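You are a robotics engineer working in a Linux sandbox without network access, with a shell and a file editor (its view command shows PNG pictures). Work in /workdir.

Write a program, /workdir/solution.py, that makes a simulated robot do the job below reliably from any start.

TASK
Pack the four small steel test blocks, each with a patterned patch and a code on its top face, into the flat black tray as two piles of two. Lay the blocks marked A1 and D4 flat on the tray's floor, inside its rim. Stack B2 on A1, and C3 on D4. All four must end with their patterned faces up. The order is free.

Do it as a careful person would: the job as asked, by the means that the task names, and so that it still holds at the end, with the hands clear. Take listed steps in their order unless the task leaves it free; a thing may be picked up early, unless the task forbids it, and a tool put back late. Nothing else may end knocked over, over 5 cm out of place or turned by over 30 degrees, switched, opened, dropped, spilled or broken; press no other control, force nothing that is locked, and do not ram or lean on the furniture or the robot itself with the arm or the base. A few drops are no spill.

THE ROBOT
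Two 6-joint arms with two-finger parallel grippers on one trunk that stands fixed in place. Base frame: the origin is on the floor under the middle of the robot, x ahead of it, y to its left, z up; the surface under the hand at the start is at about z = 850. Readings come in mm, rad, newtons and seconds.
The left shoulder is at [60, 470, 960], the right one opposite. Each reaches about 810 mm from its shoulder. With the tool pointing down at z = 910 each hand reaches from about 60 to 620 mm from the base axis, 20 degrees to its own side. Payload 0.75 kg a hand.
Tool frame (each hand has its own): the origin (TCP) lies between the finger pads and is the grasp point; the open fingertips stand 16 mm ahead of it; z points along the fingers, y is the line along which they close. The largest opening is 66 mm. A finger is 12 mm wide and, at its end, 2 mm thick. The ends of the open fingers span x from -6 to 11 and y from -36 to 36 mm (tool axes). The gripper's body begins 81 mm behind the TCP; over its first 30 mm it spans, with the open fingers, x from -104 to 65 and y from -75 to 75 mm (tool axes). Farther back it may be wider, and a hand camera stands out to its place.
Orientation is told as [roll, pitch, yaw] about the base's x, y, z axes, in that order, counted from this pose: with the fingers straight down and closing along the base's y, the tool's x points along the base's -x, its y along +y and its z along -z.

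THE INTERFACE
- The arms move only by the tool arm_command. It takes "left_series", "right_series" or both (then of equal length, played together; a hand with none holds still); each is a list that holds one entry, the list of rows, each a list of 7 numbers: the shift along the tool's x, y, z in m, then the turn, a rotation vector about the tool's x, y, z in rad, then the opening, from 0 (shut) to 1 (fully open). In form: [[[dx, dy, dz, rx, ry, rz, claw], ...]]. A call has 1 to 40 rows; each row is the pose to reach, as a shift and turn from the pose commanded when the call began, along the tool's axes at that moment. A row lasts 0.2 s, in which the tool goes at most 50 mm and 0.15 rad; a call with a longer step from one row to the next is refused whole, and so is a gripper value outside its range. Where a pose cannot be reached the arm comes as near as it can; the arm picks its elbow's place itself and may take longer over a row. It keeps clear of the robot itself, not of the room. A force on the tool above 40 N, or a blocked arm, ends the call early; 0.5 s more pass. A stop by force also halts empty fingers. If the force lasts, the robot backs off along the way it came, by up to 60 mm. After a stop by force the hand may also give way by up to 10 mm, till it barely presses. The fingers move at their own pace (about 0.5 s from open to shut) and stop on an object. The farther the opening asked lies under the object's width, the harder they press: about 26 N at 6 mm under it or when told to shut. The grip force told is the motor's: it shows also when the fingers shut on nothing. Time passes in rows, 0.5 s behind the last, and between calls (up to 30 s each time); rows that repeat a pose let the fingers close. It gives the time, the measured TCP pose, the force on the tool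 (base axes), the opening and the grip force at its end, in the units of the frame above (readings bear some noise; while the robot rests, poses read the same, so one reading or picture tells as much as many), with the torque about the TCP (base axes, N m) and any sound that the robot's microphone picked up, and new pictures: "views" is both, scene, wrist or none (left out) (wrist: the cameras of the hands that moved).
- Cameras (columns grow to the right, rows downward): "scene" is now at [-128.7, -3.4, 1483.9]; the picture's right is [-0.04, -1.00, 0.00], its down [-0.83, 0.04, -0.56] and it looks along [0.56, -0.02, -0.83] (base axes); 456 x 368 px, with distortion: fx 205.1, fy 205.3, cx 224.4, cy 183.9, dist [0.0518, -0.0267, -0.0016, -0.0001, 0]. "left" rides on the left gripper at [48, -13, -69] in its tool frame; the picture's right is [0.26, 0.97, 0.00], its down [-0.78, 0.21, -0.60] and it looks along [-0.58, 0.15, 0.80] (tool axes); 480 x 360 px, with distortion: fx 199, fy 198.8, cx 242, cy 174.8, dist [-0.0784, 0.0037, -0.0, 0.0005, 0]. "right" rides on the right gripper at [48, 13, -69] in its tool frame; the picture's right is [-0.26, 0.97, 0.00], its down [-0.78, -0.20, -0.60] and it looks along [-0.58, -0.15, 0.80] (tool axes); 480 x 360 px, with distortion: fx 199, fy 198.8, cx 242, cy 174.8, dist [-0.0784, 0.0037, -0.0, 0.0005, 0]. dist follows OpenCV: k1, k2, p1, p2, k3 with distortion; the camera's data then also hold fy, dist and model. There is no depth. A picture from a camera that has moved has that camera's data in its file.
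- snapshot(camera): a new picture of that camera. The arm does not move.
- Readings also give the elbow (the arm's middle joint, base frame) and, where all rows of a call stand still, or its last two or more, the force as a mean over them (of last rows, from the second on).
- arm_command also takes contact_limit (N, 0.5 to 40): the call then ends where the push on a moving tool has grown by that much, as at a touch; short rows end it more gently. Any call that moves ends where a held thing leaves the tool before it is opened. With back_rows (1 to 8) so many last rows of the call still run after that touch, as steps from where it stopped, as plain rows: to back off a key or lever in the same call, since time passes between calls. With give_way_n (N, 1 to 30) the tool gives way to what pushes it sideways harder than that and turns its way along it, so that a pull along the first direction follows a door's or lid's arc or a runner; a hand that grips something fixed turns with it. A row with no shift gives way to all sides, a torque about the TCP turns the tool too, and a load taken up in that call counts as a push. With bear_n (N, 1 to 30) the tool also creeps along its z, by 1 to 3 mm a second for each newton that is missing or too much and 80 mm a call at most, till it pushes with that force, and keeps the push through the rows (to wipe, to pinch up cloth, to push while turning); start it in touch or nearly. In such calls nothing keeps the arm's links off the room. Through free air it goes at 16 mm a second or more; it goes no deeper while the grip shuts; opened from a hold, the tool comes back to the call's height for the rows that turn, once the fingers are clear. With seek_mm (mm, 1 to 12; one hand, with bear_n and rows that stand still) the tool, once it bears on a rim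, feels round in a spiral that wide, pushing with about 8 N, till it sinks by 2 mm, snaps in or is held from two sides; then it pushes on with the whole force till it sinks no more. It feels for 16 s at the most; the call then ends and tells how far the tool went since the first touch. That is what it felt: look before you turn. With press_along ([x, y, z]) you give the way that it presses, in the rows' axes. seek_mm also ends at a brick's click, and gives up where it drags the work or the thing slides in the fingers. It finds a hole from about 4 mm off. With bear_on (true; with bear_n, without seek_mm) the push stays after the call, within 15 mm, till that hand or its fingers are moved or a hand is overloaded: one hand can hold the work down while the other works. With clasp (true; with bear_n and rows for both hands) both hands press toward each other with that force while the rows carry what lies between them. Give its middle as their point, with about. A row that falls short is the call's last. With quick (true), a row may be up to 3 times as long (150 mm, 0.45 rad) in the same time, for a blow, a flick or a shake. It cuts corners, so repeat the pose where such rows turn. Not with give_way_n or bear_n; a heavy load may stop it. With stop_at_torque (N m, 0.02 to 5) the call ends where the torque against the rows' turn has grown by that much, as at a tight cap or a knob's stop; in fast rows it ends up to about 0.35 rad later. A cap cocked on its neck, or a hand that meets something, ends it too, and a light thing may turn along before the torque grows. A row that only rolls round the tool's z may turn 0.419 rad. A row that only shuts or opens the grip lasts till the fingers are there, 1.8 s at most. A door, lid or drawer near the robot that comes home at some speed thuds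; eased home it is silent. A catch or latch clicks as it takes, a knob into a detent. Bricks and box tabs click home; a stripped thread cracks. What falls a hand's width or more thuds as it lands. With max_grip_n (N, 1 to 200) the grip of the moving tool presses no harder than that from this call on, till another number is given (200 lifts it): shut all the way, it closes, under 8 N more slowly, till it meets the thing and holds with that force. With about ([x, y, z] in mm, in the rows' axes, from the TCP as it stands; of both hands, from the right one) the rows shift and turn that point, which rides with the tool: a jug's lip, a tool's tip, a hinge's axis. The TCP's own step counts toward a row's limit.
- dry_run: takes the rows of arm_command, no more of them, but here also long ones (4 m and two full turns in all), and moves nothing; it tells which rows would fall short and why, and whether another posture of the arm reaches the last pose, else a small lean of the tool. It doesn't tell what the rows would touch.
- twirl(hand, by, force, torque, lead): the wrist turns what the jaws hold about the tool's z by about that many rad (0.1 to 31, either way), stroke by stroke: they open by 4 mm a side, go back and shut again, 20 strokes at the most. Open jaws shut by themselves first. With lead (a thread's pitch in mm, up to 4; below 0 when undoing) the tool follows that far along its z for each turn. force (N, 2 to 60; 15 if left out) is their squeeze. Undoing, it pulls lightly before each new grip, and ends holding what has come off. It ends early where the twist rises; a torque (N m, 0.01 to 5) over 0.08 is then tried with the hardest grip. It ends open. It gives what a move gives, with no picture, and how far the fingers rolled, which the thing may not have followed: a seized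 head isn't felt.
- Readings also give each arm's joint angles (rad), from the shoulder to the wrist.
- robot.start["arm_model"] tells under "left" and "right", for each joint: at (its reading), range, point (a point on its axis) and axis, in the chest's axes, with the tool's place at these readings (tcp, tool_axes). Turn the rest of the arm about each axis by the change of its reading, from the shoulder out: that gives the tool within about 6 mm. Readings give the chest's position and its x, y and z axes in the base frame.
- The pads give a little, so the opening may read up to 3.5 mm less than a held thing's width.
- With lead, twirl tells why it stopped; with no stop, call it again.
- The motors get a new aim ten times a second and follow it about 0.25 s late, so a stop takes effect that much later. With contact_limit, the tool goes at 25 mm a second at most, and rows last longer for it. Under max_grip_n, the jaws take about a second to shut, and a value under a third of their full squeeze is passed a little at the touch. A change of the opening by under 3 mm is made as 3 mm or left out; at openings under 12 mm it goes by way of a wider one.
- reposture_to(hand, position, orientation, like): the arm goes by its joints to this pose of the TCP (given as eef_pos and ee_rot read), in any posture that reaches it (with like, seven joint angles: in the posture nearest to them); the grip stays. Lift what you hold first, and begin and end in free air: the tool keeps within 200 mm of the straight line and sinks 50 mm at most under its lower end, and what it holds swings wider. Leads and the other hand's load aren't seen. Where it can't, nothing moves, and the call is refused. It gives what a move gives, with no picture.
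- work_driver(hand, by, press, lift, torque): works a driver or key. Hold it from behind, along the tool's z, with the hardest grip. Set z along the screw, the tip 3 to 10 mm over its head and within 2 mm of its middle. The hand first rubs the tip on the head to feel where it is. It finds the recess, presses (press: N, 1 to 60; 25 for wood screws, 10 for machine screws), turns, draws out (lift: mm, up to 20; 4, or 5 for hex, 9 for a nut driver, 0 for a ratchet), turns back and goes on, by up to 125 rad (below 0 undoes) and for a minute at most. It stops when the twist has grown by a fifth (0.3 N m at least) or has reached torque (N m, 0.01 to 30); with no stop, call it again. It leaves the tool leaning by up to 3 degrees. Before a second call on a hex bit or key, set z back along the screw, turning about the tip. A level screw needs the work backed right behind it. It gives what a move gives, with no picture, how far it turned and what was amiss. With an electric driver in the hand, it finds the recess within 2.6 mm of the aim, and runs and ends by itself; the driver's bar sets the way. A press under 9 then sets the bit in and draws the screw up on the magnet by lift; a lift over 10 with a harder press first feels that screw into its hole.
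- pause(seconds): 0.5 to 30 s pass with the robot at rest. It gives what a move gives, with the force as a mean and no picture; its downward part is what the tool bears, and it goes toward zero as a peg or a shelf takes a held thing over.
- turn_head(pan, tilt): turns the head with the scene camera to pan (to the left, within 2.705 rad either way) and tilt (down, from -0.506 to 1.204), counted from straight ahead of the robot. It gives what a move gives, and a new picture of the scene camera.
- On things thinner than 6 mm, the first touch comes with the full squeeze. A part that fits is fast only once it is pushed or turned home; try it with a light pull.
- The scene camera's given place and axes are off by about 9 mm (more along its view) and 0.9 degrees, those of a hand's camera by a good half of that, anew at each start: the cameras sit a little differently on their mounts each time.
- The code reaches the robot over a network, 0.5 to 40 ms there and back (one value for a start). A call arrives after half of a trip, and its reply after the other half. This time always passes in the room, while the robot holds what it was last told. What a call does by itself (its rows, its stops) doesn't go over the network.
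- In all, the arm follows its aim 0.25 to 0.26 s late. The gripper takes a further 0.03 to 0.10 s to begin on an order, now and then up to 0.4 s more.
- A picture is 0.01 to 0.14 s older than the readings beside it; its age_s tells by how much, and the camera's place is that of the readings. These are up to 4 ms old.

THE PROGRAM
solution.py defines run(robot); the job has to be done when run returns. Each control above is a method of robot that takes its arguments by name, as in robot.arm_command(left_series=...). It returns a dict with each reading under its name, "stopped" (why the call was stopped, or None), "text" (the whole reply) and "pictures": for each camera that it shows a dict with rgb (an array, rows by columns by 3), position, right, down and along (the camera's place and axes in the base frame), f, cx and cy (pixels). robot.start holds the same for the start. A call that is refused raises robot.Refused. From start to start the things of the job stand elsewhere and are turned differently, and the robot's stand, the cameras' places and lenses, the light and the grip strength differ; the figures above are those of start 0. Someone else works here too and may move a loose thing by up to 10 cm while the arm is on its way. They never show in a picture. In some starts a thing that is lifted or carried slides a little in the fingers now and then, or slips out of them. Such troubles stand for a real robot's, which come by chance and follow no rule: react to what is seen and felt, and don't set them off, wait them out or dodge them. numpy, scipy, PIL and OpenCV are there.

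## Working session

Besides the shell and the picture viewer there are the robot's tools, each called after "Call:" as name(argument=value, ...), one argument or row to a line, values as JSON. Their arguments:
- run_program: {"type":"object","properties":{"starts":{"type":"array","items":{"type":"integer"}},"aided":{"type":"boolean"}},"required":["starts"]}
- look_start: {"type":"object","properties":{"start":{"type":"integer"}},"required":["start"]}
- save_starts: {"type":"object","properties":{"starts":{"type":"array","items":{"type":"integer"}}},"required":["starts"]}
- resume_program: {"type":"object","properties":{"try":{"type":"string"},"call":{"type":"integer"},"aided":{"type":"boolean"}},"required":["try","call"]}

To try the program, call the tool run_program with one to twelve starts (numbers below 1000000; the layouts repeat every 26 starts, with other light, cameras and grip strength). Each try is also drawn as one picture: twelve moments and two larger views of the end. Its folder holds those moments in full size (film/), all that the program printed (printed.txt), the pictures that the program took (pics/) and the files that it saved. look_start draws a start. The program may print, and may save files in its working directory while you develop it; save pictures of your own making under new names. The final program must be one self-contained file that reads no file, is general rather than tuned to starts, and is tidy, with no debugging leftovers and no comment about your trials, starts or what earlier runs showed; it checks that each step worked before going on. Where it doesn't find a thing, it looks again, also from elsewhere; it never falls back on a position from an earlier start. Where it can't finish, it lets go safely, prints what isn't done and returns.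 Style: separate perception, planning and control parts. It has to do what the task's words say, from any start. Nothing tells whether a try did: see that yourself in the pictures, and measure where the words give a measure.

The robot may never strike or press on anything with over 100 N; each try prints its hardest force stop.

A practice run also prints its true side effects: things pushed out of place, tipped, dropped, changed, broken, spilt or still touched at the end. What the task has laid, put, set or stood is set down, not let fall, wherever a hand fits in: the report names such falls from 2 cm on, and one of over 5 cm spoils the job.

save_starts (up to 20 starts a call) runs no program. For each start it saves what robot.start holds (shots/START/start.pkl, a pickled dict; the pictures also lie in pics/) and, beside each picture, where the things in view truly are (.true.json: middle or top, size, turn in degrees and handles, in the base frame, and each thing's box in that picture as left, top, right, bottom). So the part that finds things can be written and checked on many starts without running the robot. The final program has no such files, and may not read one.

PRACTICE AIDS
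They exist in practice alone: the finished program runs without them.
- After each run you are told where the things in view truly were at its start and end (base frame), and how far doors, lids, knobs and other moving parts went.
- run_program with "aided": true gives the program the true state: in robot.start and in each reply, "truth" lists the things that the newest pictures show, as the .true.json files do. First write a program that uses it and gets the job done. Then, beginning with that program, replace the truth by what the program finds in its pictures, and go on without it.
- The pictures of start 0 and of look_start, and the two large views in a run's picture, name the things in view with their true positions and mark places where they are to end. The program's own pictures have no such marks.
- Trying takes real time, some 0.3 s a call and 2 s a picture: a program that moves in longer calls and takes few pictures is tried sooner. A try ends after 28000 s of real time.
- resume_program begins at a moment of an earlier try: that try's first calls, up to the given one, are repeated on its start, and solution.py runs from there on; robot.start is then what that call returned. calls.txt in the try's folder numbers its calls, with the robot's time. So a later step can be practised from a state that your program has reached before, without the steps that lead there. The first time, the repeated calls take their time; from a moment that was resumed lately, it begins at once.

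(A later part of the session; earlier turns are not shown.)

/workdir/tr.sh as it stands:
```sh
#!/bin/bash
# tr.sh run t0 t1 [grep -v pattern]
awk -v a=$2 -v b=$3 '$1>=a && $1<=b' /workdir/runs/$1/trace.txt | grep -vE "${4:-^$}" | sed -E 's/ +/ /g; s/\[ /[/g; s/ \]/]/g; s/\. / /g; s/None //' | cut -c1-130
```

```bash
cd /workdir && cat src/30_control.py
```

```text
# ----------------------------------------------------------------------------------- control

HELD_WIDTH = (35.0, 44.0)
SKEWED_WIDTH = 60.0
# The soft arm presses with a few newtons when it is sent this far into a block's top.
PRESS_DEPTH = 38.0
AT_SPOT = 55.0
MOST_STEPS = 30
MOST_DOUBTS = 2


class Trouble(Exception):
    """A step did not work; the job goes on after a new look."""


class Unfinished(Exception):
    """The job cannot be finished."""


class Hand(Arm):
    """Moves one arm against the friction of its joints, and looks through its camera.

    `goal` is the reading that the last move was to end at, `aim` the pose that the motors were given for it.
    """

    def __init__(self, robot, side):
        super().__init__(side)
        self.robot = robot
        self.opening = FULL_OPENING
        self.loaded = False
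        self.parked = False
        self.trim = np.zeros((2, 6))
        self.read(robot.start)
        self.aim, self.goal = self.resting_aim(0.6), self.reading
        self.nominal_mount = self.reading.inv() @ camera_pose(robot.start["pictures"][side])
        self.seen_mounts = []

    def read(self, reply):
        axes = Rotation.from_euler("xyz", reply[f"{self.side}_ee_rot"]).as_matrix() @ FINGERS_DOWN
        self.reading = Pose(axes, np.array(reply[f"{self.side}_eef_pos"], float))
        self.width = reply[f"{self.side}_width"]
        self.upward_force = reply[f"{self.side}_force"][2]

    @property
    def pose(self):
        return self.as_true(self.reading)

    @property
    def mount(self):
        """The camera's pose in the tool frame: that of its sightings which agrees best with the others."""
        return min(self.seen_mounts, key=lambda mount: sum(np.linalg.norm(mount.p - other.p) for other in self.seen_mounts),
                   default=self.nominal_mount)

    def view(self, picture):
        if len(self.seen_mounts) < 5 and self.width > FULL_OPENING - 2:
            self.seen_mounts += filter(None, [calibrate_mount(picture, self.nominal_mount, self.width)])
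        view = View(picture, self.pose @ self.mount)
        view.cover_fingers(self.pose, self.width)
        return view

    def look(self):
        return self.view(self.send([self.aim], views="wrist")["pictures"][self.side])

    def level_on(self, seen, height):
        """Corrects the hand's pose by a thing that truly lies level at this height; gives that correction."""
        tilt, before = turn_between(seen.R[:, 2], UP), self.pose
        facing = turn(UP * self.bearing(before.p))
        self.tilt_error = facing.T @ tilt @ facing @ self.tilt_error
        self.height_error += height - (self.pose @ before.inv())(seen.p)[2]
        return self.pose @ before.inv()

    def friction(self, reading):
        """How far each joint's aim must lead its angle to turn it backward (first row) and forward."""
        reach, lever = apart(self.wrist(reading), (0, 0)), apart(reading.p, self.shoulder)
        band = np.array([[-3, -4 - 0.062 * reach, -14, -4, -7, -6], [3, 12 - 0.012 * reach, 7, 4, 5, 6]])
        sag = self.loaded * np.array([[0, 0.024, 0.012, 0, 0, 0], [0, 0.018, 0.008, 0, 0, 0]]) * lever
        return (band - sag) / 1000 + self.trim

    def resting_aim(self, share=1.0):
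        return self.reading_at(self.joints(self.reading) + share * self.friction(self.reading).mean(0))

    def send(self, aims, **options):
        steps = []
        for start, end in zip([self.aim] + aims, aims):
            step = start.step_to(end)
            count = int(max(np.linalg.norm(step[:3]) / 45, np.linalg.norm(step[3:]) / 0.12)) + 1
            steps += [start.nudged(step * k / count) for k in range(1, count + 1)]
        self.parked = False
        for first in range(0, len(steps), 18):
            part = steps[first:first + 18]
            rows = [np.r_[local.p / 1000, turn_vector(local.R), self.opening / FULL_OPENING].tolist()
                    for local in (self.aim.inv() @ aim for aim in part)]
            reply = self.robot.arm_command(**{f"{self.side}_series": [rows]}, **options)
            self.read(reply)
            self.aim, self.goal = (self.reading, self.reading) if reply["stopped"] else (part[-1], self.goal)
            if self.loaded and self.width < HELD_WIDTH[0]:
                self.loaded = False
                raise Trouble(f"a block slipped from the {self.side} hand")
            if reply["stopped"]:
                raise Trouble(reply["stopped"])
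        return reply

    def move(self, *tools, step=30.0, onward=False):
        """Goes straight through poses, with aims that lead the joints by their friction, and learns that friction.

        A move `onward` starts from the last goal and corrects nothing, so that it is smooth and keeps a push up.
        """
        ends = [self.goal if onward else self.reading] + [self.as_read(tool) for tool in tools]
        joints = self.joints(ends[0])
        lead, band = self.joints(self.aim) - joints, self.friction(ends[0])
        beyond = np.array([np.minimum(lead - band[0], 0), np.maximum(lead - band[1], 0)])
        aims, run = [], np.zeros(6)
        for reading in (reading for start, end in zip(ends, ends[1:]) for reading in self.path(start, end, step)):
            change = self.joints(reading) - joints
            run = change + run * (run * change > 0)
            lead = np.clip(lead + 12 * change, *(self.friction(reading) + beyond))
            parts = 1 + int(abs(change[2]) / 0.09) * (self.span(reading) > LONGEST_SPAN - 45)
            aims += [self.reading_at(joints + change * k / parts + lead) for k in range(1, parts + 1)]
            joints = joints + change
        self.goal = ends[-1]
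        self.send(aims)
        if not onward:
            error = self.joints(self.aim) - self.joints(self.reading) - self.friction(self.reading)
            self.trim += 0.4 * np.clip(error, -0.015, 0.015) * np.array([run < -0.02, run > 0.02])

    def reach(self, tool, tolerance):
        """Moves till the readings tell that the tool is there; where something holds it up, it eases off."""
        for _ in range(3):
            self.move(tool, step=20.0)
            error = self.pose.step_to(tool)
            if error[2] < -2.5 and self.upward_force > 18:
                return self.move(self.pose.shifted(2 * UP))
            if np.linalg.norm(error[:3]) < tolerance and np.linalg.norm(error[3:]) < 0.03:
                break

    def touch_down(self, deepest):
        """Sinks in small steps till the tool follows no more; False if it gets that deep freely."""
        heights = [self.pose.p[2]]
        while heights[-1] > deepest:
            self.move(self.as_true(self.goal).shifted(-2.5 * UP), onward=True)
            heights.append(self.pose.p[2])
            if len(heights) > 2 and heights[-3] - heights[-1] < 1.8 and self.reading.p[2] > self.goal.p[2] + 3:
                return True
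        return False

    def set_opening(self, opening):
        self.opening = opening
        self.send([self.aim])

    def let_go(self, opening):
        """Stops pressing, then opens."""
        self.goal = self.reading
        self.send([self.resting_aim()])
        self.loaded = False
        self.set_opening(opening)

    def withdraw(self):
        """Takes the empty hand up to where it can travel."""
        if self.pose.p[2] < SAFE_HEIGHT - 10:
            if self.opening == 0 and self.width > HELD_WIDTH[0]:
                self.let_go(min(FULL_OPENING, self.width + 10))
            self.move(self.backed(self.pose, 35.0), step=15.0)
            self.opening = FULL_OPENING
            self.move(self.backed(self.pose, max(0.0, SAFE_HEIGHT - self.pose.p[2]) / -self.pose.R[2, 2]))
        self.opening = FULL_OPENING

    def park(self):
        if not self.parked:
            self.withdraw()
            self.move(self.parking(), step=40.0)
            self.parked = True


class Job:
    """Finds the things, takes the blocks to their goals one by one and checks each step by sight."""

    def __init__(self, robot):
        self.robot = robot
        self.hands = [Hand(robot, side) for side in SHOULDERS]
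        self.scene = Scene(self.hands)
        self.doubts = 0

    def make_way(self, hand):
        for other in self.hands:
            if other is not hand:
                other.park()
        hand.withdraw()

    def nearer_hand(self, spot):
        return min(self.hands, key=lambda hand: apart(hand.shoulder, spot))

    def sight_tray(self, view, spot):
        """The tray in a view of this spot, or None. At a new place it must show whole, else it is a mere lead."""
        scene = self.scene
        distance = apart(scene.tray.p, spot) if scene.tray_found else 0.0
        if distance > 170:
            return None
        for code in scene.packed:
            view.cover_block(code, scene.blocks[code])
        fit = (scene.tray and refit_tray(view, scene.tray)) or (distance < 110 and find_tray(view, spot, 300))
        if not fit or not within(WORK_AREA, fit.pose.p):
            return None
        if scene.tray and apart(scene.tray.p, fit.pose.p) < 120 or not scene.tray_found and shows_whole_tray(view, fit):
            return fit
        scene.leads.append((laid_flat(fit.pose).p - [30, 0, 0], 200.0))
        return None

    def sight_blocks(self, view, spot, tilted):
        """The blocks round a spot. A doubtful code counts only from near: if it is a missing one, or lies just so."""
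        scene = self.scene
        fits = [fit for fit in find_blocks(view, spot, tilted) if fit and within(WORK_AREA, fit.pose.p)
                and (fit.code or all(apart(fit.pose.p, pose.p) > 36 for pose in scene.blocks.values()))]
        for fit in fits:
            if fit.likely_code and fit.likely_code not in scene.blocks:
                fit.code = fit.likely_code
        for code, pose in scene.blocks.items():
            fit = code not in scene.covered() and apart(pose.p, spot) < AT_SPOT and refit_block(view, code, pose)
            if fit and (fit.code or fit.distance < NEAR):
                fits.append(replace(fit, code=code))
        fits = distinct(fits)
        for fit in fits:
            view.cover_block(fit.code, fit.pose)
        return fits

    def observe(self, hand, spot, view=None, tilted=False):
        """Enters what a hand's camera shows round a spot; gives the codes of the blocks that it shows."""
        scene, view = self.scene, view or hand.look()
        fits, tray = self.sight_blocks(view, spot, tilted), self.sight_tray(view, spot)
        if tray:
            scene.move_tray(laid_flat(tray.pose))
        resting = [scene.lies_on_table(fit.code, fit.pose) for fit in fits]
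        level = [(fit.pose, TABLE_Z + face_height(fit.code)) for fit, rests in zip(fits, resting)
                 if rests and fit.code and fit.distance < NEAR]
        level += [(tray.pose, TABLE_Z)] if tray else []
        fix = hand.level_on(*min(level, key=lambda thing: apart(thing[0].p, spot))) if level else Pose.flat()
        eye = fix(view.pose.p)
        if tray:
            scene.move_tray(brought_to(TABLE_Z, fix @ tray.pose, eye))
        for fit, rests in zip(fits, resting):
            pose = fix @ fit.pose
            if rests:
                pose = brought_to(TABLE_Z + face_height(fit.code), pose, eye)
            elif tray:
                pose = scene.tray @ facing_like(scene.tray, tray.pose).inv() @ fit.pose
            scene.note(fit.code, pose, bool(tray) and fit.distance < NEAR and apart(pose.p, spot) < AT_SPOT)
        if scene.tray_found and not tray and apart(scene.tray.p, spot) < 60:
            scene.lose_tray()
        return {fit.code for fit in fits}

    def look_at(self, spot, distance, tilted=False):
        hand = self.nearer_hand(spot)
        self.make_way(hand)
        hand.move(hand.vantage(spot, distance), step=40.0)
        return self.observe(hand, spot, tilted=tilted)

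    def search(self):
        """Looks where missing things were last seen, then all over the table, till all are found."""
        scene = self.scene
        spots = [scene.last_seen[name] + shift for name in scene.missing() if name in scene.last_seen
                 for shift in ([0, 0, 0], [-70, 0, 0], [70, 0, 0])]
        spots = [(spot, 150.0) for spot in spots] + [(spot, 190.0) for spot in search_order(spots)]
        spots += [(spot + [-55, -100, 0], 140.0) for spot in search_order([])]
        for spot, distance in spots:
            tilted = any(code in scene.last_seen for code in scene.missing())
            for lead in list(scene.leads):
                if scene.missing() and any(lead is other for other in scene.leads):
                    self.look_at(*lead, tilted)
                    scene.drop_leads(lead[0])
            if scene.missing():
                self.look_at(spot, distance, tilted)
        scene.leads = []
        if scene.missing():
            raise Unfinished("not found: " + ", ".join(scene.missing()))

    def close_in(self, code, plan):
        """Brings the open hand to just above its pose on a block, correcting by sight; gives the block's pose."""
        scene, hand, planned = self.scene, plan.arm, self.scene.blocks[code]
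        self.make_way(hand)
        for distance in (90.0, 30.0, 30.0, 30.0):
            block = scene.blocks[code]
            hand.move(hand.hover(plan.tool(block), distance), step=40.0 if distance > 30 else 20.0)
            if code not in self.observe(hand, block.p, tilted=block.tilt > 0.06):
                scene.forget(code)
                raise Trouble(f"{code} is not where it was seen")
            block = scene.blocks[code]
            change = planned.step_to(block)
            if (code in scene.packed or np.linalg.norm(change[:3]) > 28 or np.linalg.norm(change[3:]) > 0.3
                    or plan.effort(block, 6) == np.inf):
                raise Trouble(f"{code} lies otherwise than planned for")
            error = hand.pose.step_to(hand.hover(plan.tool(block), 30.0))
            if np.linalg.norm(error[:3]) < 9 and np.linalg.norm(error[3:]) < 0.1:
                return block
        raise Trouble(f"the hand does not come to rest over {code}")

    def take(self, code, grip):
        """Grips a block; gives the pose at which it lies."""
        scene, hand, block = self.scene, grip.arm, self.close_in(code, grip)
        tool = grip.tool(block)
        opening = widest_opening(tool, scene.boxes([code]))
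        if not opening:
            raise Trouble(f"the fingers have no room beside {code}")
        if opening < FULL_OPENING:
            hand.set_opening(opening)
        hand.reach(tool.shifted(UP * 10), 3.0)
        hand.reach(tool, 2.0)
        scene.forget(code)
        hand.set_opening(0.0)
        if not HELD_WIDTH[0] < hand.width < (HELD_WIDTH[1] if grip.lifts else SKEWED_WIDTH):
            raise Trouble(f"the grip on {code} failed")
        hand.loaded = grip.lifts
        return block

    def lift(self, code, hand, tool):
        """Raises the held block; if the arm is too weak for that out here, it is left lying."""
        start = hand.pose
        for _ in range(2):
            hand.move(tool, step=15.0)
            if hand.pose.p[2] > tool.p[2] - 9:
                return
        hand.longest_lever = min(hand.longest_lever, hand.lever(tool)) - 15
        hand.move(start, step=10.0)
        hand.touch_down(TABLE_Z)
        hand.let_go(OPENINGS[1])
        raise Trouble(f"the {hand.side} arm cannot lift {code} here")

    def carry(self, code, grip, place):
        hand = grip.arm
        lifted, *way = plan_route(self.scene, code, grip, hand.reading, place)
        if hand.pose.p[2] < lifted.p[2] - 8:
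            self.lift(code, hand, lifted)
        hand.move(*way)

    def look_past_load(self, code, grip):
        """A view with the held block masked; the grip is corrected by where that block is seen."""
        hand = grip.arm
        view = hand.look()
        grip.held = fit_held_block(view, code, hand.pose, grip.held) or grip.held
        view.cover_block(code, hand.pose @ grip.held)
        return view

    def sight_goal(self, code, grip, view):
        """Places the tray and its contents anew, by a packed block if one shows; False if the goal does not show."""
        scene, hand = self.scene, grip.arm
        mark = STACKED_ON.get(code) or min(scene.packed - scene.covered(), default=None)
        block = mark and refit_block(view, mark, scene.blocks[mark])
        tray = self.sight_tray(view, hand.pose.p)
        if block:
            known = scene.blocks[mark].levelled()
            fix = hand.level_on(block.pose, known.p[2])
            seen = (fix @ block.pose).levelled()
            scene.move_tray(seen @ known.inv() @ scene.tray)
            if tray and apart(scene.tray.p, fix(tray.pose.p)) > 12:
                scene.move_tray(laid_flat(fix @ tray.pose))
                scene.note(mark, seen, True)
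        elif tray:
            scene.move_tray(laid_flat(hand.level_on(tray.pose, TABLE_Z) @ tray.pose))
        return bool(block or (tray and code in BASES))

    def line_up(self, code, grip, place):
        """Carries a block to beside its goal, from where the camera sees that; gives the goal as it is seen."""
        scene, hand, misses = self.scene, grip.arm, 0
        for _ in range(5):
            shifts = viewing_shifts(scene, code, grip, place)
            shift = shifts[misses % len(shifts)] if shifts else 0.0
            self.carry(code, grip, place.shifted(shift))
            sighted = self.sight_goal(code, grip, self.look_past_load(code, grip))
            goals = [goal for goal, _ in scene.free_goals(code)]
            place = min(goals, key=lambda goal: np.linalg.norm(goal.step_to(place) * [1, 1, 1, 200, 200, 200]), default=None)
            if place is None or grip.effort(place, 6) == np.inf:
                raise Trouble(f"the goal of {code} is not free or beyond reach")
            if sighted and apart((hand.pose @ grip.held).p, place.p + shift) < 14:
                return place
            misses += not sighted
        scene.lose_tray()
        scene.forget(STACKED_ON.get(code))
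        raise Trouble(f"the goal of {code} does not show")

    def set_down(self, code, grip, place, doubt):
        """Lowers the held block till it is borne and lets go; `doubt` is how far the height may be off."""
        hand, tool = grip.arm, grip.tool(place)
        hand.reach(tool.shifted(UP * (doubt + 15)), 3.0)
        hand.move(tool.shifted(UP * doubt), step=10.0)
        if not hand.touch_down(tool.p[2] - doubt - 3) or hand.pose.p[2] > tool.p[2] + doubt:
            raise Trouble(f"{code} was not borne at the expected height")
        self.scene.blocks[code] = place
        hand.let_go(min(60.0, widest_opening(tool, self.scene.boxes([code, STACKED_ON.get(code)])) or OPENINGS[-1]))

    def deliver(self, move):
        """Puts the held block at its place or, where that fails again and again, aside."""
        scene, code, grip, hand = self.scene, move.code, replace(move.grip), move.grip.arm
        for attempt in range(6):
            try:
                if move.final:
                    return self.set_down(code, grip, self.line_up(code, grip, move.place), 8.0 if code in BASES else 5.0)
                self.carry(code, grip, move.place)
                self.look_past_load(code, grip)
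                return self.set_down(code, grip, move.place, 12.0)
            except Trouble as trouble:
                scene.last_seen[code] = laid_flat(hand.pose).p
                if not hand.loaded:
                    raise
                print(trouble)
            scene.failures.append((hand, grip.tool(move.place)))
            move = plan_move(scene, code, hand.pose, [grip], aside=attempt > 1 or not scene.tray_found) or plan_move(
                scene, code, hand.pose, [grip], aside=True) or move
        raise Unfinished(f"no place found for {code}")

    def check_place(self, hand, code):
        """Draws the hand back and looks how the block has come to lie."""
        spot, tool = self.scene.blocks[code].p, hand.pose
        hand.move(hand.backed(tool, 35.0), step=15.0)
        hand.opening = FULL_OPENING
        hand.move(hand.backed(tool, 110.0))
        if code not in self.observe(hand, spot):
            self.scene.forget(code)

    def drag(self, move, origin):
        hand = move.grip.arm
        self.scene.last_seen[move.code] = move.place.p
        hand.move(*(move.grip.tool(pose) for pose in drag_way(origin, move.place)), step=15.0)
        hand.let_go(FULL_OPENING)

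    def hook(self, hook):
        scene, code, hand = self.scene, hook.code, hook.arm
        block = self.close_in(code, hook)
        tools = [hook.tool(block, drawn) for drawn in np.arange(0, hook.length + 1, 7.5)]
        hand.set_opening(0.0 if hook.on_top else HOOK_OPENING)
        hand.reach(tools[0].shifted(UP * (12 if hook.on_top else THICKNESS[code] + 8)), 3.0)
        scene.forget(code)
        scene.last_seen[code] = block.p - hook.ahead * hook.length
        hand.move(tools[0].shifted(UP * (0 if hook.on_top else 10)), step=10.0)
        hand.move(*(tool.shifted(-UP * PRESS_DEPTH * hook.on_top) for tool in tools), step=12.0, onward=True)
        hand.move(tools[-1].shifted(UP * 27 + hook.ahead * 6), step=10.0, onward=True)

    def doubt_all(self):
        """With no way left, all is looked for anew, a few times at most."""
        self.doubts += 1
        if self.doubts > MOST_DOUBTS:
            raise Unfinished("no way found to take the next block")
        self.scene.lose_tray()
        for code in self.scene.undone():
            self.scene.forget(code)

    def advance(self):
        """Makes one step. A try at a block counts as failed unless it lifts it: so one that moves nothing is avoided."""
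        scene, plan = self.scene, plan_step(self.scene)
        if plan is None:
            return self.doubt_all()
        means = plan if isinstance(plan, Hook) else plan.grip
        scene.failures.append((means.arm, means.tool(scene.blocks[plan.code])))
        if means is plan:
            return self.hook(plan)
        origin = self.take(plan.code, means)
        if not means.lifts:
            return self.drag(plan, origin)
        scene.failures.pop()
        self.deliver(plan)
        return self.check_place(means.arm, plan.code)

    def confirm(self):
        """A last look at both piles."""
        scene = self.scene
        seen = self.look_at(scene.tray.p + UP * 30, 110.0)
        for code in STACKED_ON:
            if code not in seen and code not in self.look_at(scene.blocks[code].p, 90.0):
                scene.forget(code)
        return not scene.undone() and scene.tray_found

    def pack(self):
        for hand in self.hands:
            self.observe(hand, hand.pose.p + [100, 0, 0], hand.view(self.robot.start["pictures"][hand.side]))
        for _ in range(MOST_STEPS):
            try:
                self.search()
                if self.scene.undone():
                    self.advance()
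                elif self.confirm():
                    return
            except Trouble as trouble:
                print(trouble)
        raise Unfinished("too many steps failed")

    def clear_hands(self):
        """Sets down what is still held, and parks the hands."""
        for hand, _ in product(self.hands, range(3)):
            try:
                if hand.loaded:
                    hand.touch_down(TABLE_Z)
                    hand.let_go(OPENINGS[1])
                hand.park()
            except Trouble as trouble:
                print(trouble)


def run(robot):
    job = Job(robot)
    try:
        job.pack()
        print("Done: B2 lies on A1 and C3 on D4, in the tray.")
    except (Unfinished, robot.Refused) as reason:
        print(f"Not done: {', '.join(job.scene.undone())} not seen packed ({reason}).")
    finally:
        job.clear_hands()
```

```bash
cd /workdir && ./tr.sh 031_start60 120 200 "level|crept" | cut -c1-200 | head -100
```

```text
 121.5 move r [406.2 33.4 908.4] err [-0.7 0.4 -1.] [-0.2 0.2 0.4] span 547 F 22 Fz -0
 122.2 look 17 r [406 34.3 906.9] 
 122.2 block A1 [406.8 50.9 863.9] y-88.4 t0.3 view 1.00 agr 0.90 r ([401.0, 56.0, 857.0], 93.0, 0)
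 126.3 move r [406.9 48.4 882.5] err [2.4 -0.7 -1.] [-0.2 -0.6 -0.2] span 553 F 23 Fz 2
 127.0 move r [406.9 48.4 872.5] err [-0.3 -1.2 -1.7] [0.1 -0.2 0.2] span 550 F 12 Fz 9
 127.9 move r [406.9 48.4 872.5] err [-0.4 -1.2 -1.7] [-0.5 0 -0.1] span 551 F 24 Fz 2
 128.7 move r [406.9 48.4 872.5] err [3.4 0.5 1.5] [0.3 -0.4 0.1] span 553 F 12 Fz 3
 130.2 taken [410.7 49.6 874.6] 39.6 33.0 ([404.0, 56.0, 857.0], 92.0, 0)
 130.2 LINEUP A1 [359.7 -146.4 865.5] y164.4 t0.0
 131.7 move r L [410.8 49.7 904.5] err [2.9 -1.7 -0.3] [-0.2 -0.5 -0.1] span 561 F 13 Fz -13
 138.0 move r L [339.4 -132.4 904.5] err [-1.5 -0.6 0.3] [0.2 0.1 -0.3] span 420 F 19 Fz -6
 138.8 look 18 r [338.2 -134 904.5] 
 138.8 held [1.5 -0.3 1.] [-0.5 1 0.3]
 138.8 refit D4 [334.9 -237.7 872.7] y-17.9 t4.0 view 0.62 agr 0.87 ([337.0, -222.0, 862.0], 165.0, 0)
 138.8 tray [347.9 -195.7 854.5] y73.2 t1.7 view 0.46 agr 0.86 ([349.0, -181.0, 857.0], 75.0, 0)
 138.8 SET A1 final [362.3 -157.8 865.5] y162.0 t0.0 tool [360.4 -156.7 877.1]
 142.0 move r L [360.4 -156.7 900.1] err [0.3 -1.1 3.4] [0.3 -0.1 0.1] span 424 F 16 Fz -2
 142.8 move r L [360.4 -156.7 900.1] err [0.6 -0.6 -0.8] [-0.2 0 0.] span 425 F 14 Fz -1
 143.7 move r L [360.4 -156.7 885.1] err [0.6 -0.2 1.2] [0.1 -0.4 0.1] span 420 F 8 Fz 8
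 144.5 move r Lo [360.4 -156.7 882.6] err [1.1 0.3 3.6] [0.2 -0.8 0.1] span 420 F 11 Fz 11
 145.2 move r Lo [360.4 -156.7 880.1] err [1.3 0.7 6.] [0.3 -1 0.] span 420 F 13 Fz 13
 145.2 PRINT A1 was not borne at the expected height
 145.2 LINEUP A1 [362.3 -157.8 865.5] y-18.0 t0.0
 146.8 move r L [361.9 -155.9 907.] err [0.4 1.1 0.5] [0.2 0.6 -0.4] span 430 F 14 Fz -14
 149.0 move r [381.7 -172.7 911.9] err [-14.7 14.6 0.6] [0.9 0 -149.4] span 384 F 5 Fz -1
 149.0 PRINT a block slipped from the right hand
 150.2 move r [349 -161.8 942.3] err [-0.3 0.6 2.5] [0.4 -0.3 0.] span 382 F 16 Fz -2
 151.3 move r [348.7 -161.2 944.8] err [-1.5 -0.5 0.5] [-0.1 0.1 0.3] span 381 F 15 Fz -2
 153.7 move r [367 -158.1 1000.] err [-1.9 0.6 2.5] [0.7 0.1 -0.2] span 506 F 18 Fz -5
 154.4 look 19 r [365.4 -157.2 1002.9] 
 154.4 block A1 [364 -143.3 869.6] y-177.5 t2.4 view 1.00 agr 1.00 r ([364.0, -147.0, 861.0], 3.0, 0)
 154.4 block D4 [337 -219 867.3] y-14.7 t3.2 view 0.58 agr 1.00 r ([337.0, -222.0, 862.0], 165.0, 0)
 154.4 tray [349.2 -177 852.9] y74.8 t2.3 view 0.62 agr 0.97 ([349.0, -181.0, 857.0], 75.0, 0)
 154.4 TAKE B2 right lean 0 [472.6 -214.8 864.5] y-14.0 t0.0
 161.2 move r [475.9 -215.6 960.4] err [1.3 4.3 -0.8] [0.4 -0.1 0.1] span 534 F 22 Fz -5
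 162.0 look 20 r [477.7 -211.6 959.5] 
 162.0 block B2 [481.5 -209.9 862.5] y-14.4 t2.0 view 1.00 agr 1.00 r ([480.0, -208.0, 858.0], 166.0, 0)
 166.4 move r [482.1 -212.9 900.4] err [1.1 0.5 1.1] [0.3 0.3 0.] span 514 F 7 Fz 6
 167.1 look 21 r [483.5 -212.6 900.8] 
 167.1 block B2 [480.7 -212 865.5] y-15.0 t0.6 view 1.00 agr 1.00 r ([480.0, -208.0, 858.0], 166.0, 0)
 170.9 move r [484 -213.2 880.4] err [-0.9 -1.1 -0.7] [0.3 0.2 -0.1] span 506 F 7 Fz 6
 171.6 move r [484 -213.2 870.4] err [-0.3 -0.8 -0.3] [0.5 -0 -0.2] span 504 F 11 Fz 10
 173.1 taken [483.5 -214.5 869.7] 39.6 33.1 ([480.0, -210.0, 858.0], 166.0, 0)
 173.1 LINEUP B2 [363.6 -148.6 881.3] y2.6 t0.0
 175.3 move r [483.5 -214.5 902.4] err [-0.1 2.4 10.7] [0.5 -1 0.3] span 513 F 2 Fz 0
 175.3 PRINT a block slipped from the right hand
 176.4 move r [482.8 -212.4 948.1] err [-1.1 0.2 4.4] [0.5 -0.2 0.] span 523 F 8 Fz -8
 177.6 move r [481.7 -212.2 952.6] err [0.4 0.1 1.3] [0 -0.1 0.] span 523 F 8 Fz -7
 179.8 move r [483.4 -212.1 1000.] err [-0.8 -1.2 2.8] [-0.1 -0.4 -0.1] span 547 F 23 Fz -7
 180.5 look 22 r [482.5 -213.3 1003.] 
 180.5 block B2 [475.8 -213.2 863.9] y-14.0 t4.5 view 1.00 agr 1.00 r ([478.0, -208.0, 858.0], 166.0, 0)
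 180.5 block C3 [557.4 -426.6 867.4] y91.7 t1.9 view 0.94 agr 0.84 r ([560.0, -420.0, 857.0], -88.0, 0)
 180.5 tray [345.8 -185.9 850.1] y75.0 t0.0 view 0.15 agr 1.00 ([349.0, -181.0, 857.0], 75.0, 0)
 180.5 TAKE B2 right lean 0 [478.2 -202.6 864.5] y-14.0 t0.0
 186.9 move r [481.5 -203.4 960.4] err [1.1 -0.3 1.6] [0.4 -0.2 0.] span 545 F 16 Fz -2
 187.6 look 23 r [482.7 -203.3 961.2] 
 187.6 block B2 [477.8 -205.9 863.3] y-14.4 t3.2 view 1.00 agr 1.00 r ([478.0, -208.0, 858.0], 166.0, 0)
 191.6 move r [479.7 -212 900.4] err [0.9 -0.7 4.6] [0.3 -0.4 0.2] span 512 F 7 Fz 5
 192.3 look 24 r [480.2 -213.2 903.] 
 192.3 block B2 [478.2 -211.4 865.] y-15.1 t0.5 view 1.00 agr 1.00 r ([478.0, -208.0, 858.0], 166.0, 0)
 196.3 move r [481.3 -212.6 880.4] err [0.1 -1.3 1.6] [0.3 -0.1 -0.] span 506 F 7 Fz 6
 197.1 move r [481.3 -212.6 870.4] err [0.2 -1 -0.7] [-0 0.1 -0.5] span 504 F 11 Fz 10
 198.6 taken [480.7 -216 869.2] 39.6 33.2 ([477.0, -211.0, 858.0], 166.0, 0)
 198.6 LINEUP B2 [363.1 -139.6 881.3] y2.7 t0.0
```

```bash
cd /workdir && sed -n 235,352p src/20_planning.py
```

```text
def within(area, point):
    return (area[0] < point[:2]).all() and (point[:2] < area[1]).all()


def on_table(code, x, y, yaw):
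    return Pose.flat(x, y, TABLE_Z + face_height(code), yaw)


@dataclass
class Scene:
    """The arms, and what is known of the table. A lead is a spot worth a look, with the distance to look from."""
    arms: list
    tray: Pose = None
    tray_found: bool = False
    blocks: dict = field(default_factory=dict)
    packed: set = field(default_factory=set)
    leads: list = field(default_factory=list)
    last_seen: dict = field(default_factory=dict)
    failures: list = field(default_factory=list)

    def missing(self):
        return [code for code in CODES if code not in self.blocks] + ["the tray"] * (not self.tray_found)

    def undone(self):
        return [code for code in CODES if code not in self.packed]

    def covered(self):
        """The lower blocks that their upper ones hide."""
        return {base for code, base in STACKED_ON.items()
                if {code, base} <= self.blocks.keys() and apart(self.blocks[code].p, self.blocks[base].p) < 25}

    def in_tray(self, pose, margin=0.0):
        return self.tray is not None and Box.of_tray(self.tray).gaps(pose(FOOTPRINT)).min() <= margin

    def move_tray(self, pose):
        """What is packed goes with the tray."""
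        if self.tray is not None:
            pose = facing_like(self.tray, pose)
            for code in self.packed:
                self.blocks[code] = pose @ self.tray.inv() @ self.blocks[code]
        self.tray, self.tray_found = pose, True

    def lose_tray(self):
        self.tray_found = False
        self.last_seen["the tray"] = self.tray.p

    def forget(self, code):
        self.packed.discard(code)
        if code in self.blocks:
            self.last_seen[code] = self.blocks.pop(code).p

    def drop_leads(self, spot):
        self.leads = [lead for lead in self.leads if apart(lead[0], spot) > 28]

    def note(self, code, pose, exact):
        """Enters a block; only an exact sighting, one from near and with the tray, tells whether it is packed."""
        self.drop_leads(pose.p)
        if code is None or code in self.covered():
            self.leads.append((pose.p, 90.0))
        elif code not in self.packed or np.linalg.norm(self.blocks[code].p - pose.p) > (9 if exact else 35):
            for other in [other for other, known in self.blocks.items() if other not in self.packed
                          and apart(known.p, pose.p) < 28 and abs(known.p[2] - pose.p[2]) < 7]:
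                self.forget(other)
            self.blocks[code] = pose
            self.packed.discard(code)
            if exact and self.lies_packed(code, pose):
                self.packed.add(code)

    def failure_cost(self, arm, tool):
        """Grows with each time that this arm has failed at about this pose."""
        steps = [tool.step_to(pose) for other, pose in self.failures if other is arm]
        count = sum(np.linalg.norm(step[:3]) < 25 and np.linalg.norm(step[3:]) < 0.13 for step in steps)
        return FAILURE_COST * count if count < MOST_FAILURES else np.inf

    def lies_on_table(self, code, pose):
        """False for a block that leans, or that the tray or another block may bear."""
        boxes = [box for box in self.block_boxes([code]) if apart(box.pose.p, pose.p) > 28 or pose.p[2] > box.top + 8]
        return pose.tilt < 0.13 and not self.in_tray(pose) and all(box.gaps(pose(FOOTPRINT)).min() > 0 for box in boxes)

    def block_boxes(self, but=()):
        return [Box.of_block(code, pose) for code, pose in self.blocks.items() if code not in but]

    def boxes(self, but=(), piled=False):
        """What stands in the way: now or, if `piled`, once the tray is full."""
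        return self.block_boxes(but) + ([Box(self.tray, TRAY_HALF, PILE_TOP)] if piled else tray_walls(self.tray))

    def is_free(self, code, place, margin):
        """Whether a block can stand at this place on the table, that far from anything else."""
        boxes = self.block_boxes([code]) + [Box.of_tray(self.tray)]
        return all(box.gaps(place(FOOTPRINT)).min() > margin for box in boxes)

    def goals(self, code):
        """The poses in which a block counts as packed, each with a cost."""
        rise = Pose.flat(z=face_height(code))
        if code in BASES:
            return [(self.tray @ slot @ rise, cost) for slot, cost in SLOTS]
        if STACKED_ON[code] not in self.packed:
            return []
        base = self.blocks[STACKED_ON[code]].levelled()
        return [(base @ Pose.flat(z=PATCH_RISE, yaw=yaw) @ rise, 0.0) for yaw in (0, np.pi)]

    def free_goals(self, code):
        boxes = self.block_boxes([code, STACKED_ON.get(code)])
        return [(goal, cost) for goal, cost in self.goals(code)
                if all(box.gaps(goal(FOOTPRINT)).min() > 4 for box in boxes)]

    def leaves_room(self, code, pose):
        """Whether a lower block at this pose leaves room for the other one, and for a finger between the piles."""
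        box = Box.of_block(code, pose)
        others = [(self.blocks[other], 13.0) for other in BASES if other != code and other in self.packed]
        others = others or [(goal, 26.0) for goal, cost in self.goals(code) if cost == 0]
        return any(box.gaps(other(FOOTPRINT)).min() > gap for other, gap in others)

    def lies_packed(self, code, pose):
        """Whether a block at this pose lies flat within the rim: on the floor, or squarely on its lower block."""
        most_shift, most_turn = (13.0, 0.3) if code in BASES else (8.0, 0.15)
        inside = (np.abs((self.tray.inv() @ pose)(FOOTPRINT)[:, :2]) < TRAY_INSIDE + (1 if code in BASES else 9)).all()
```

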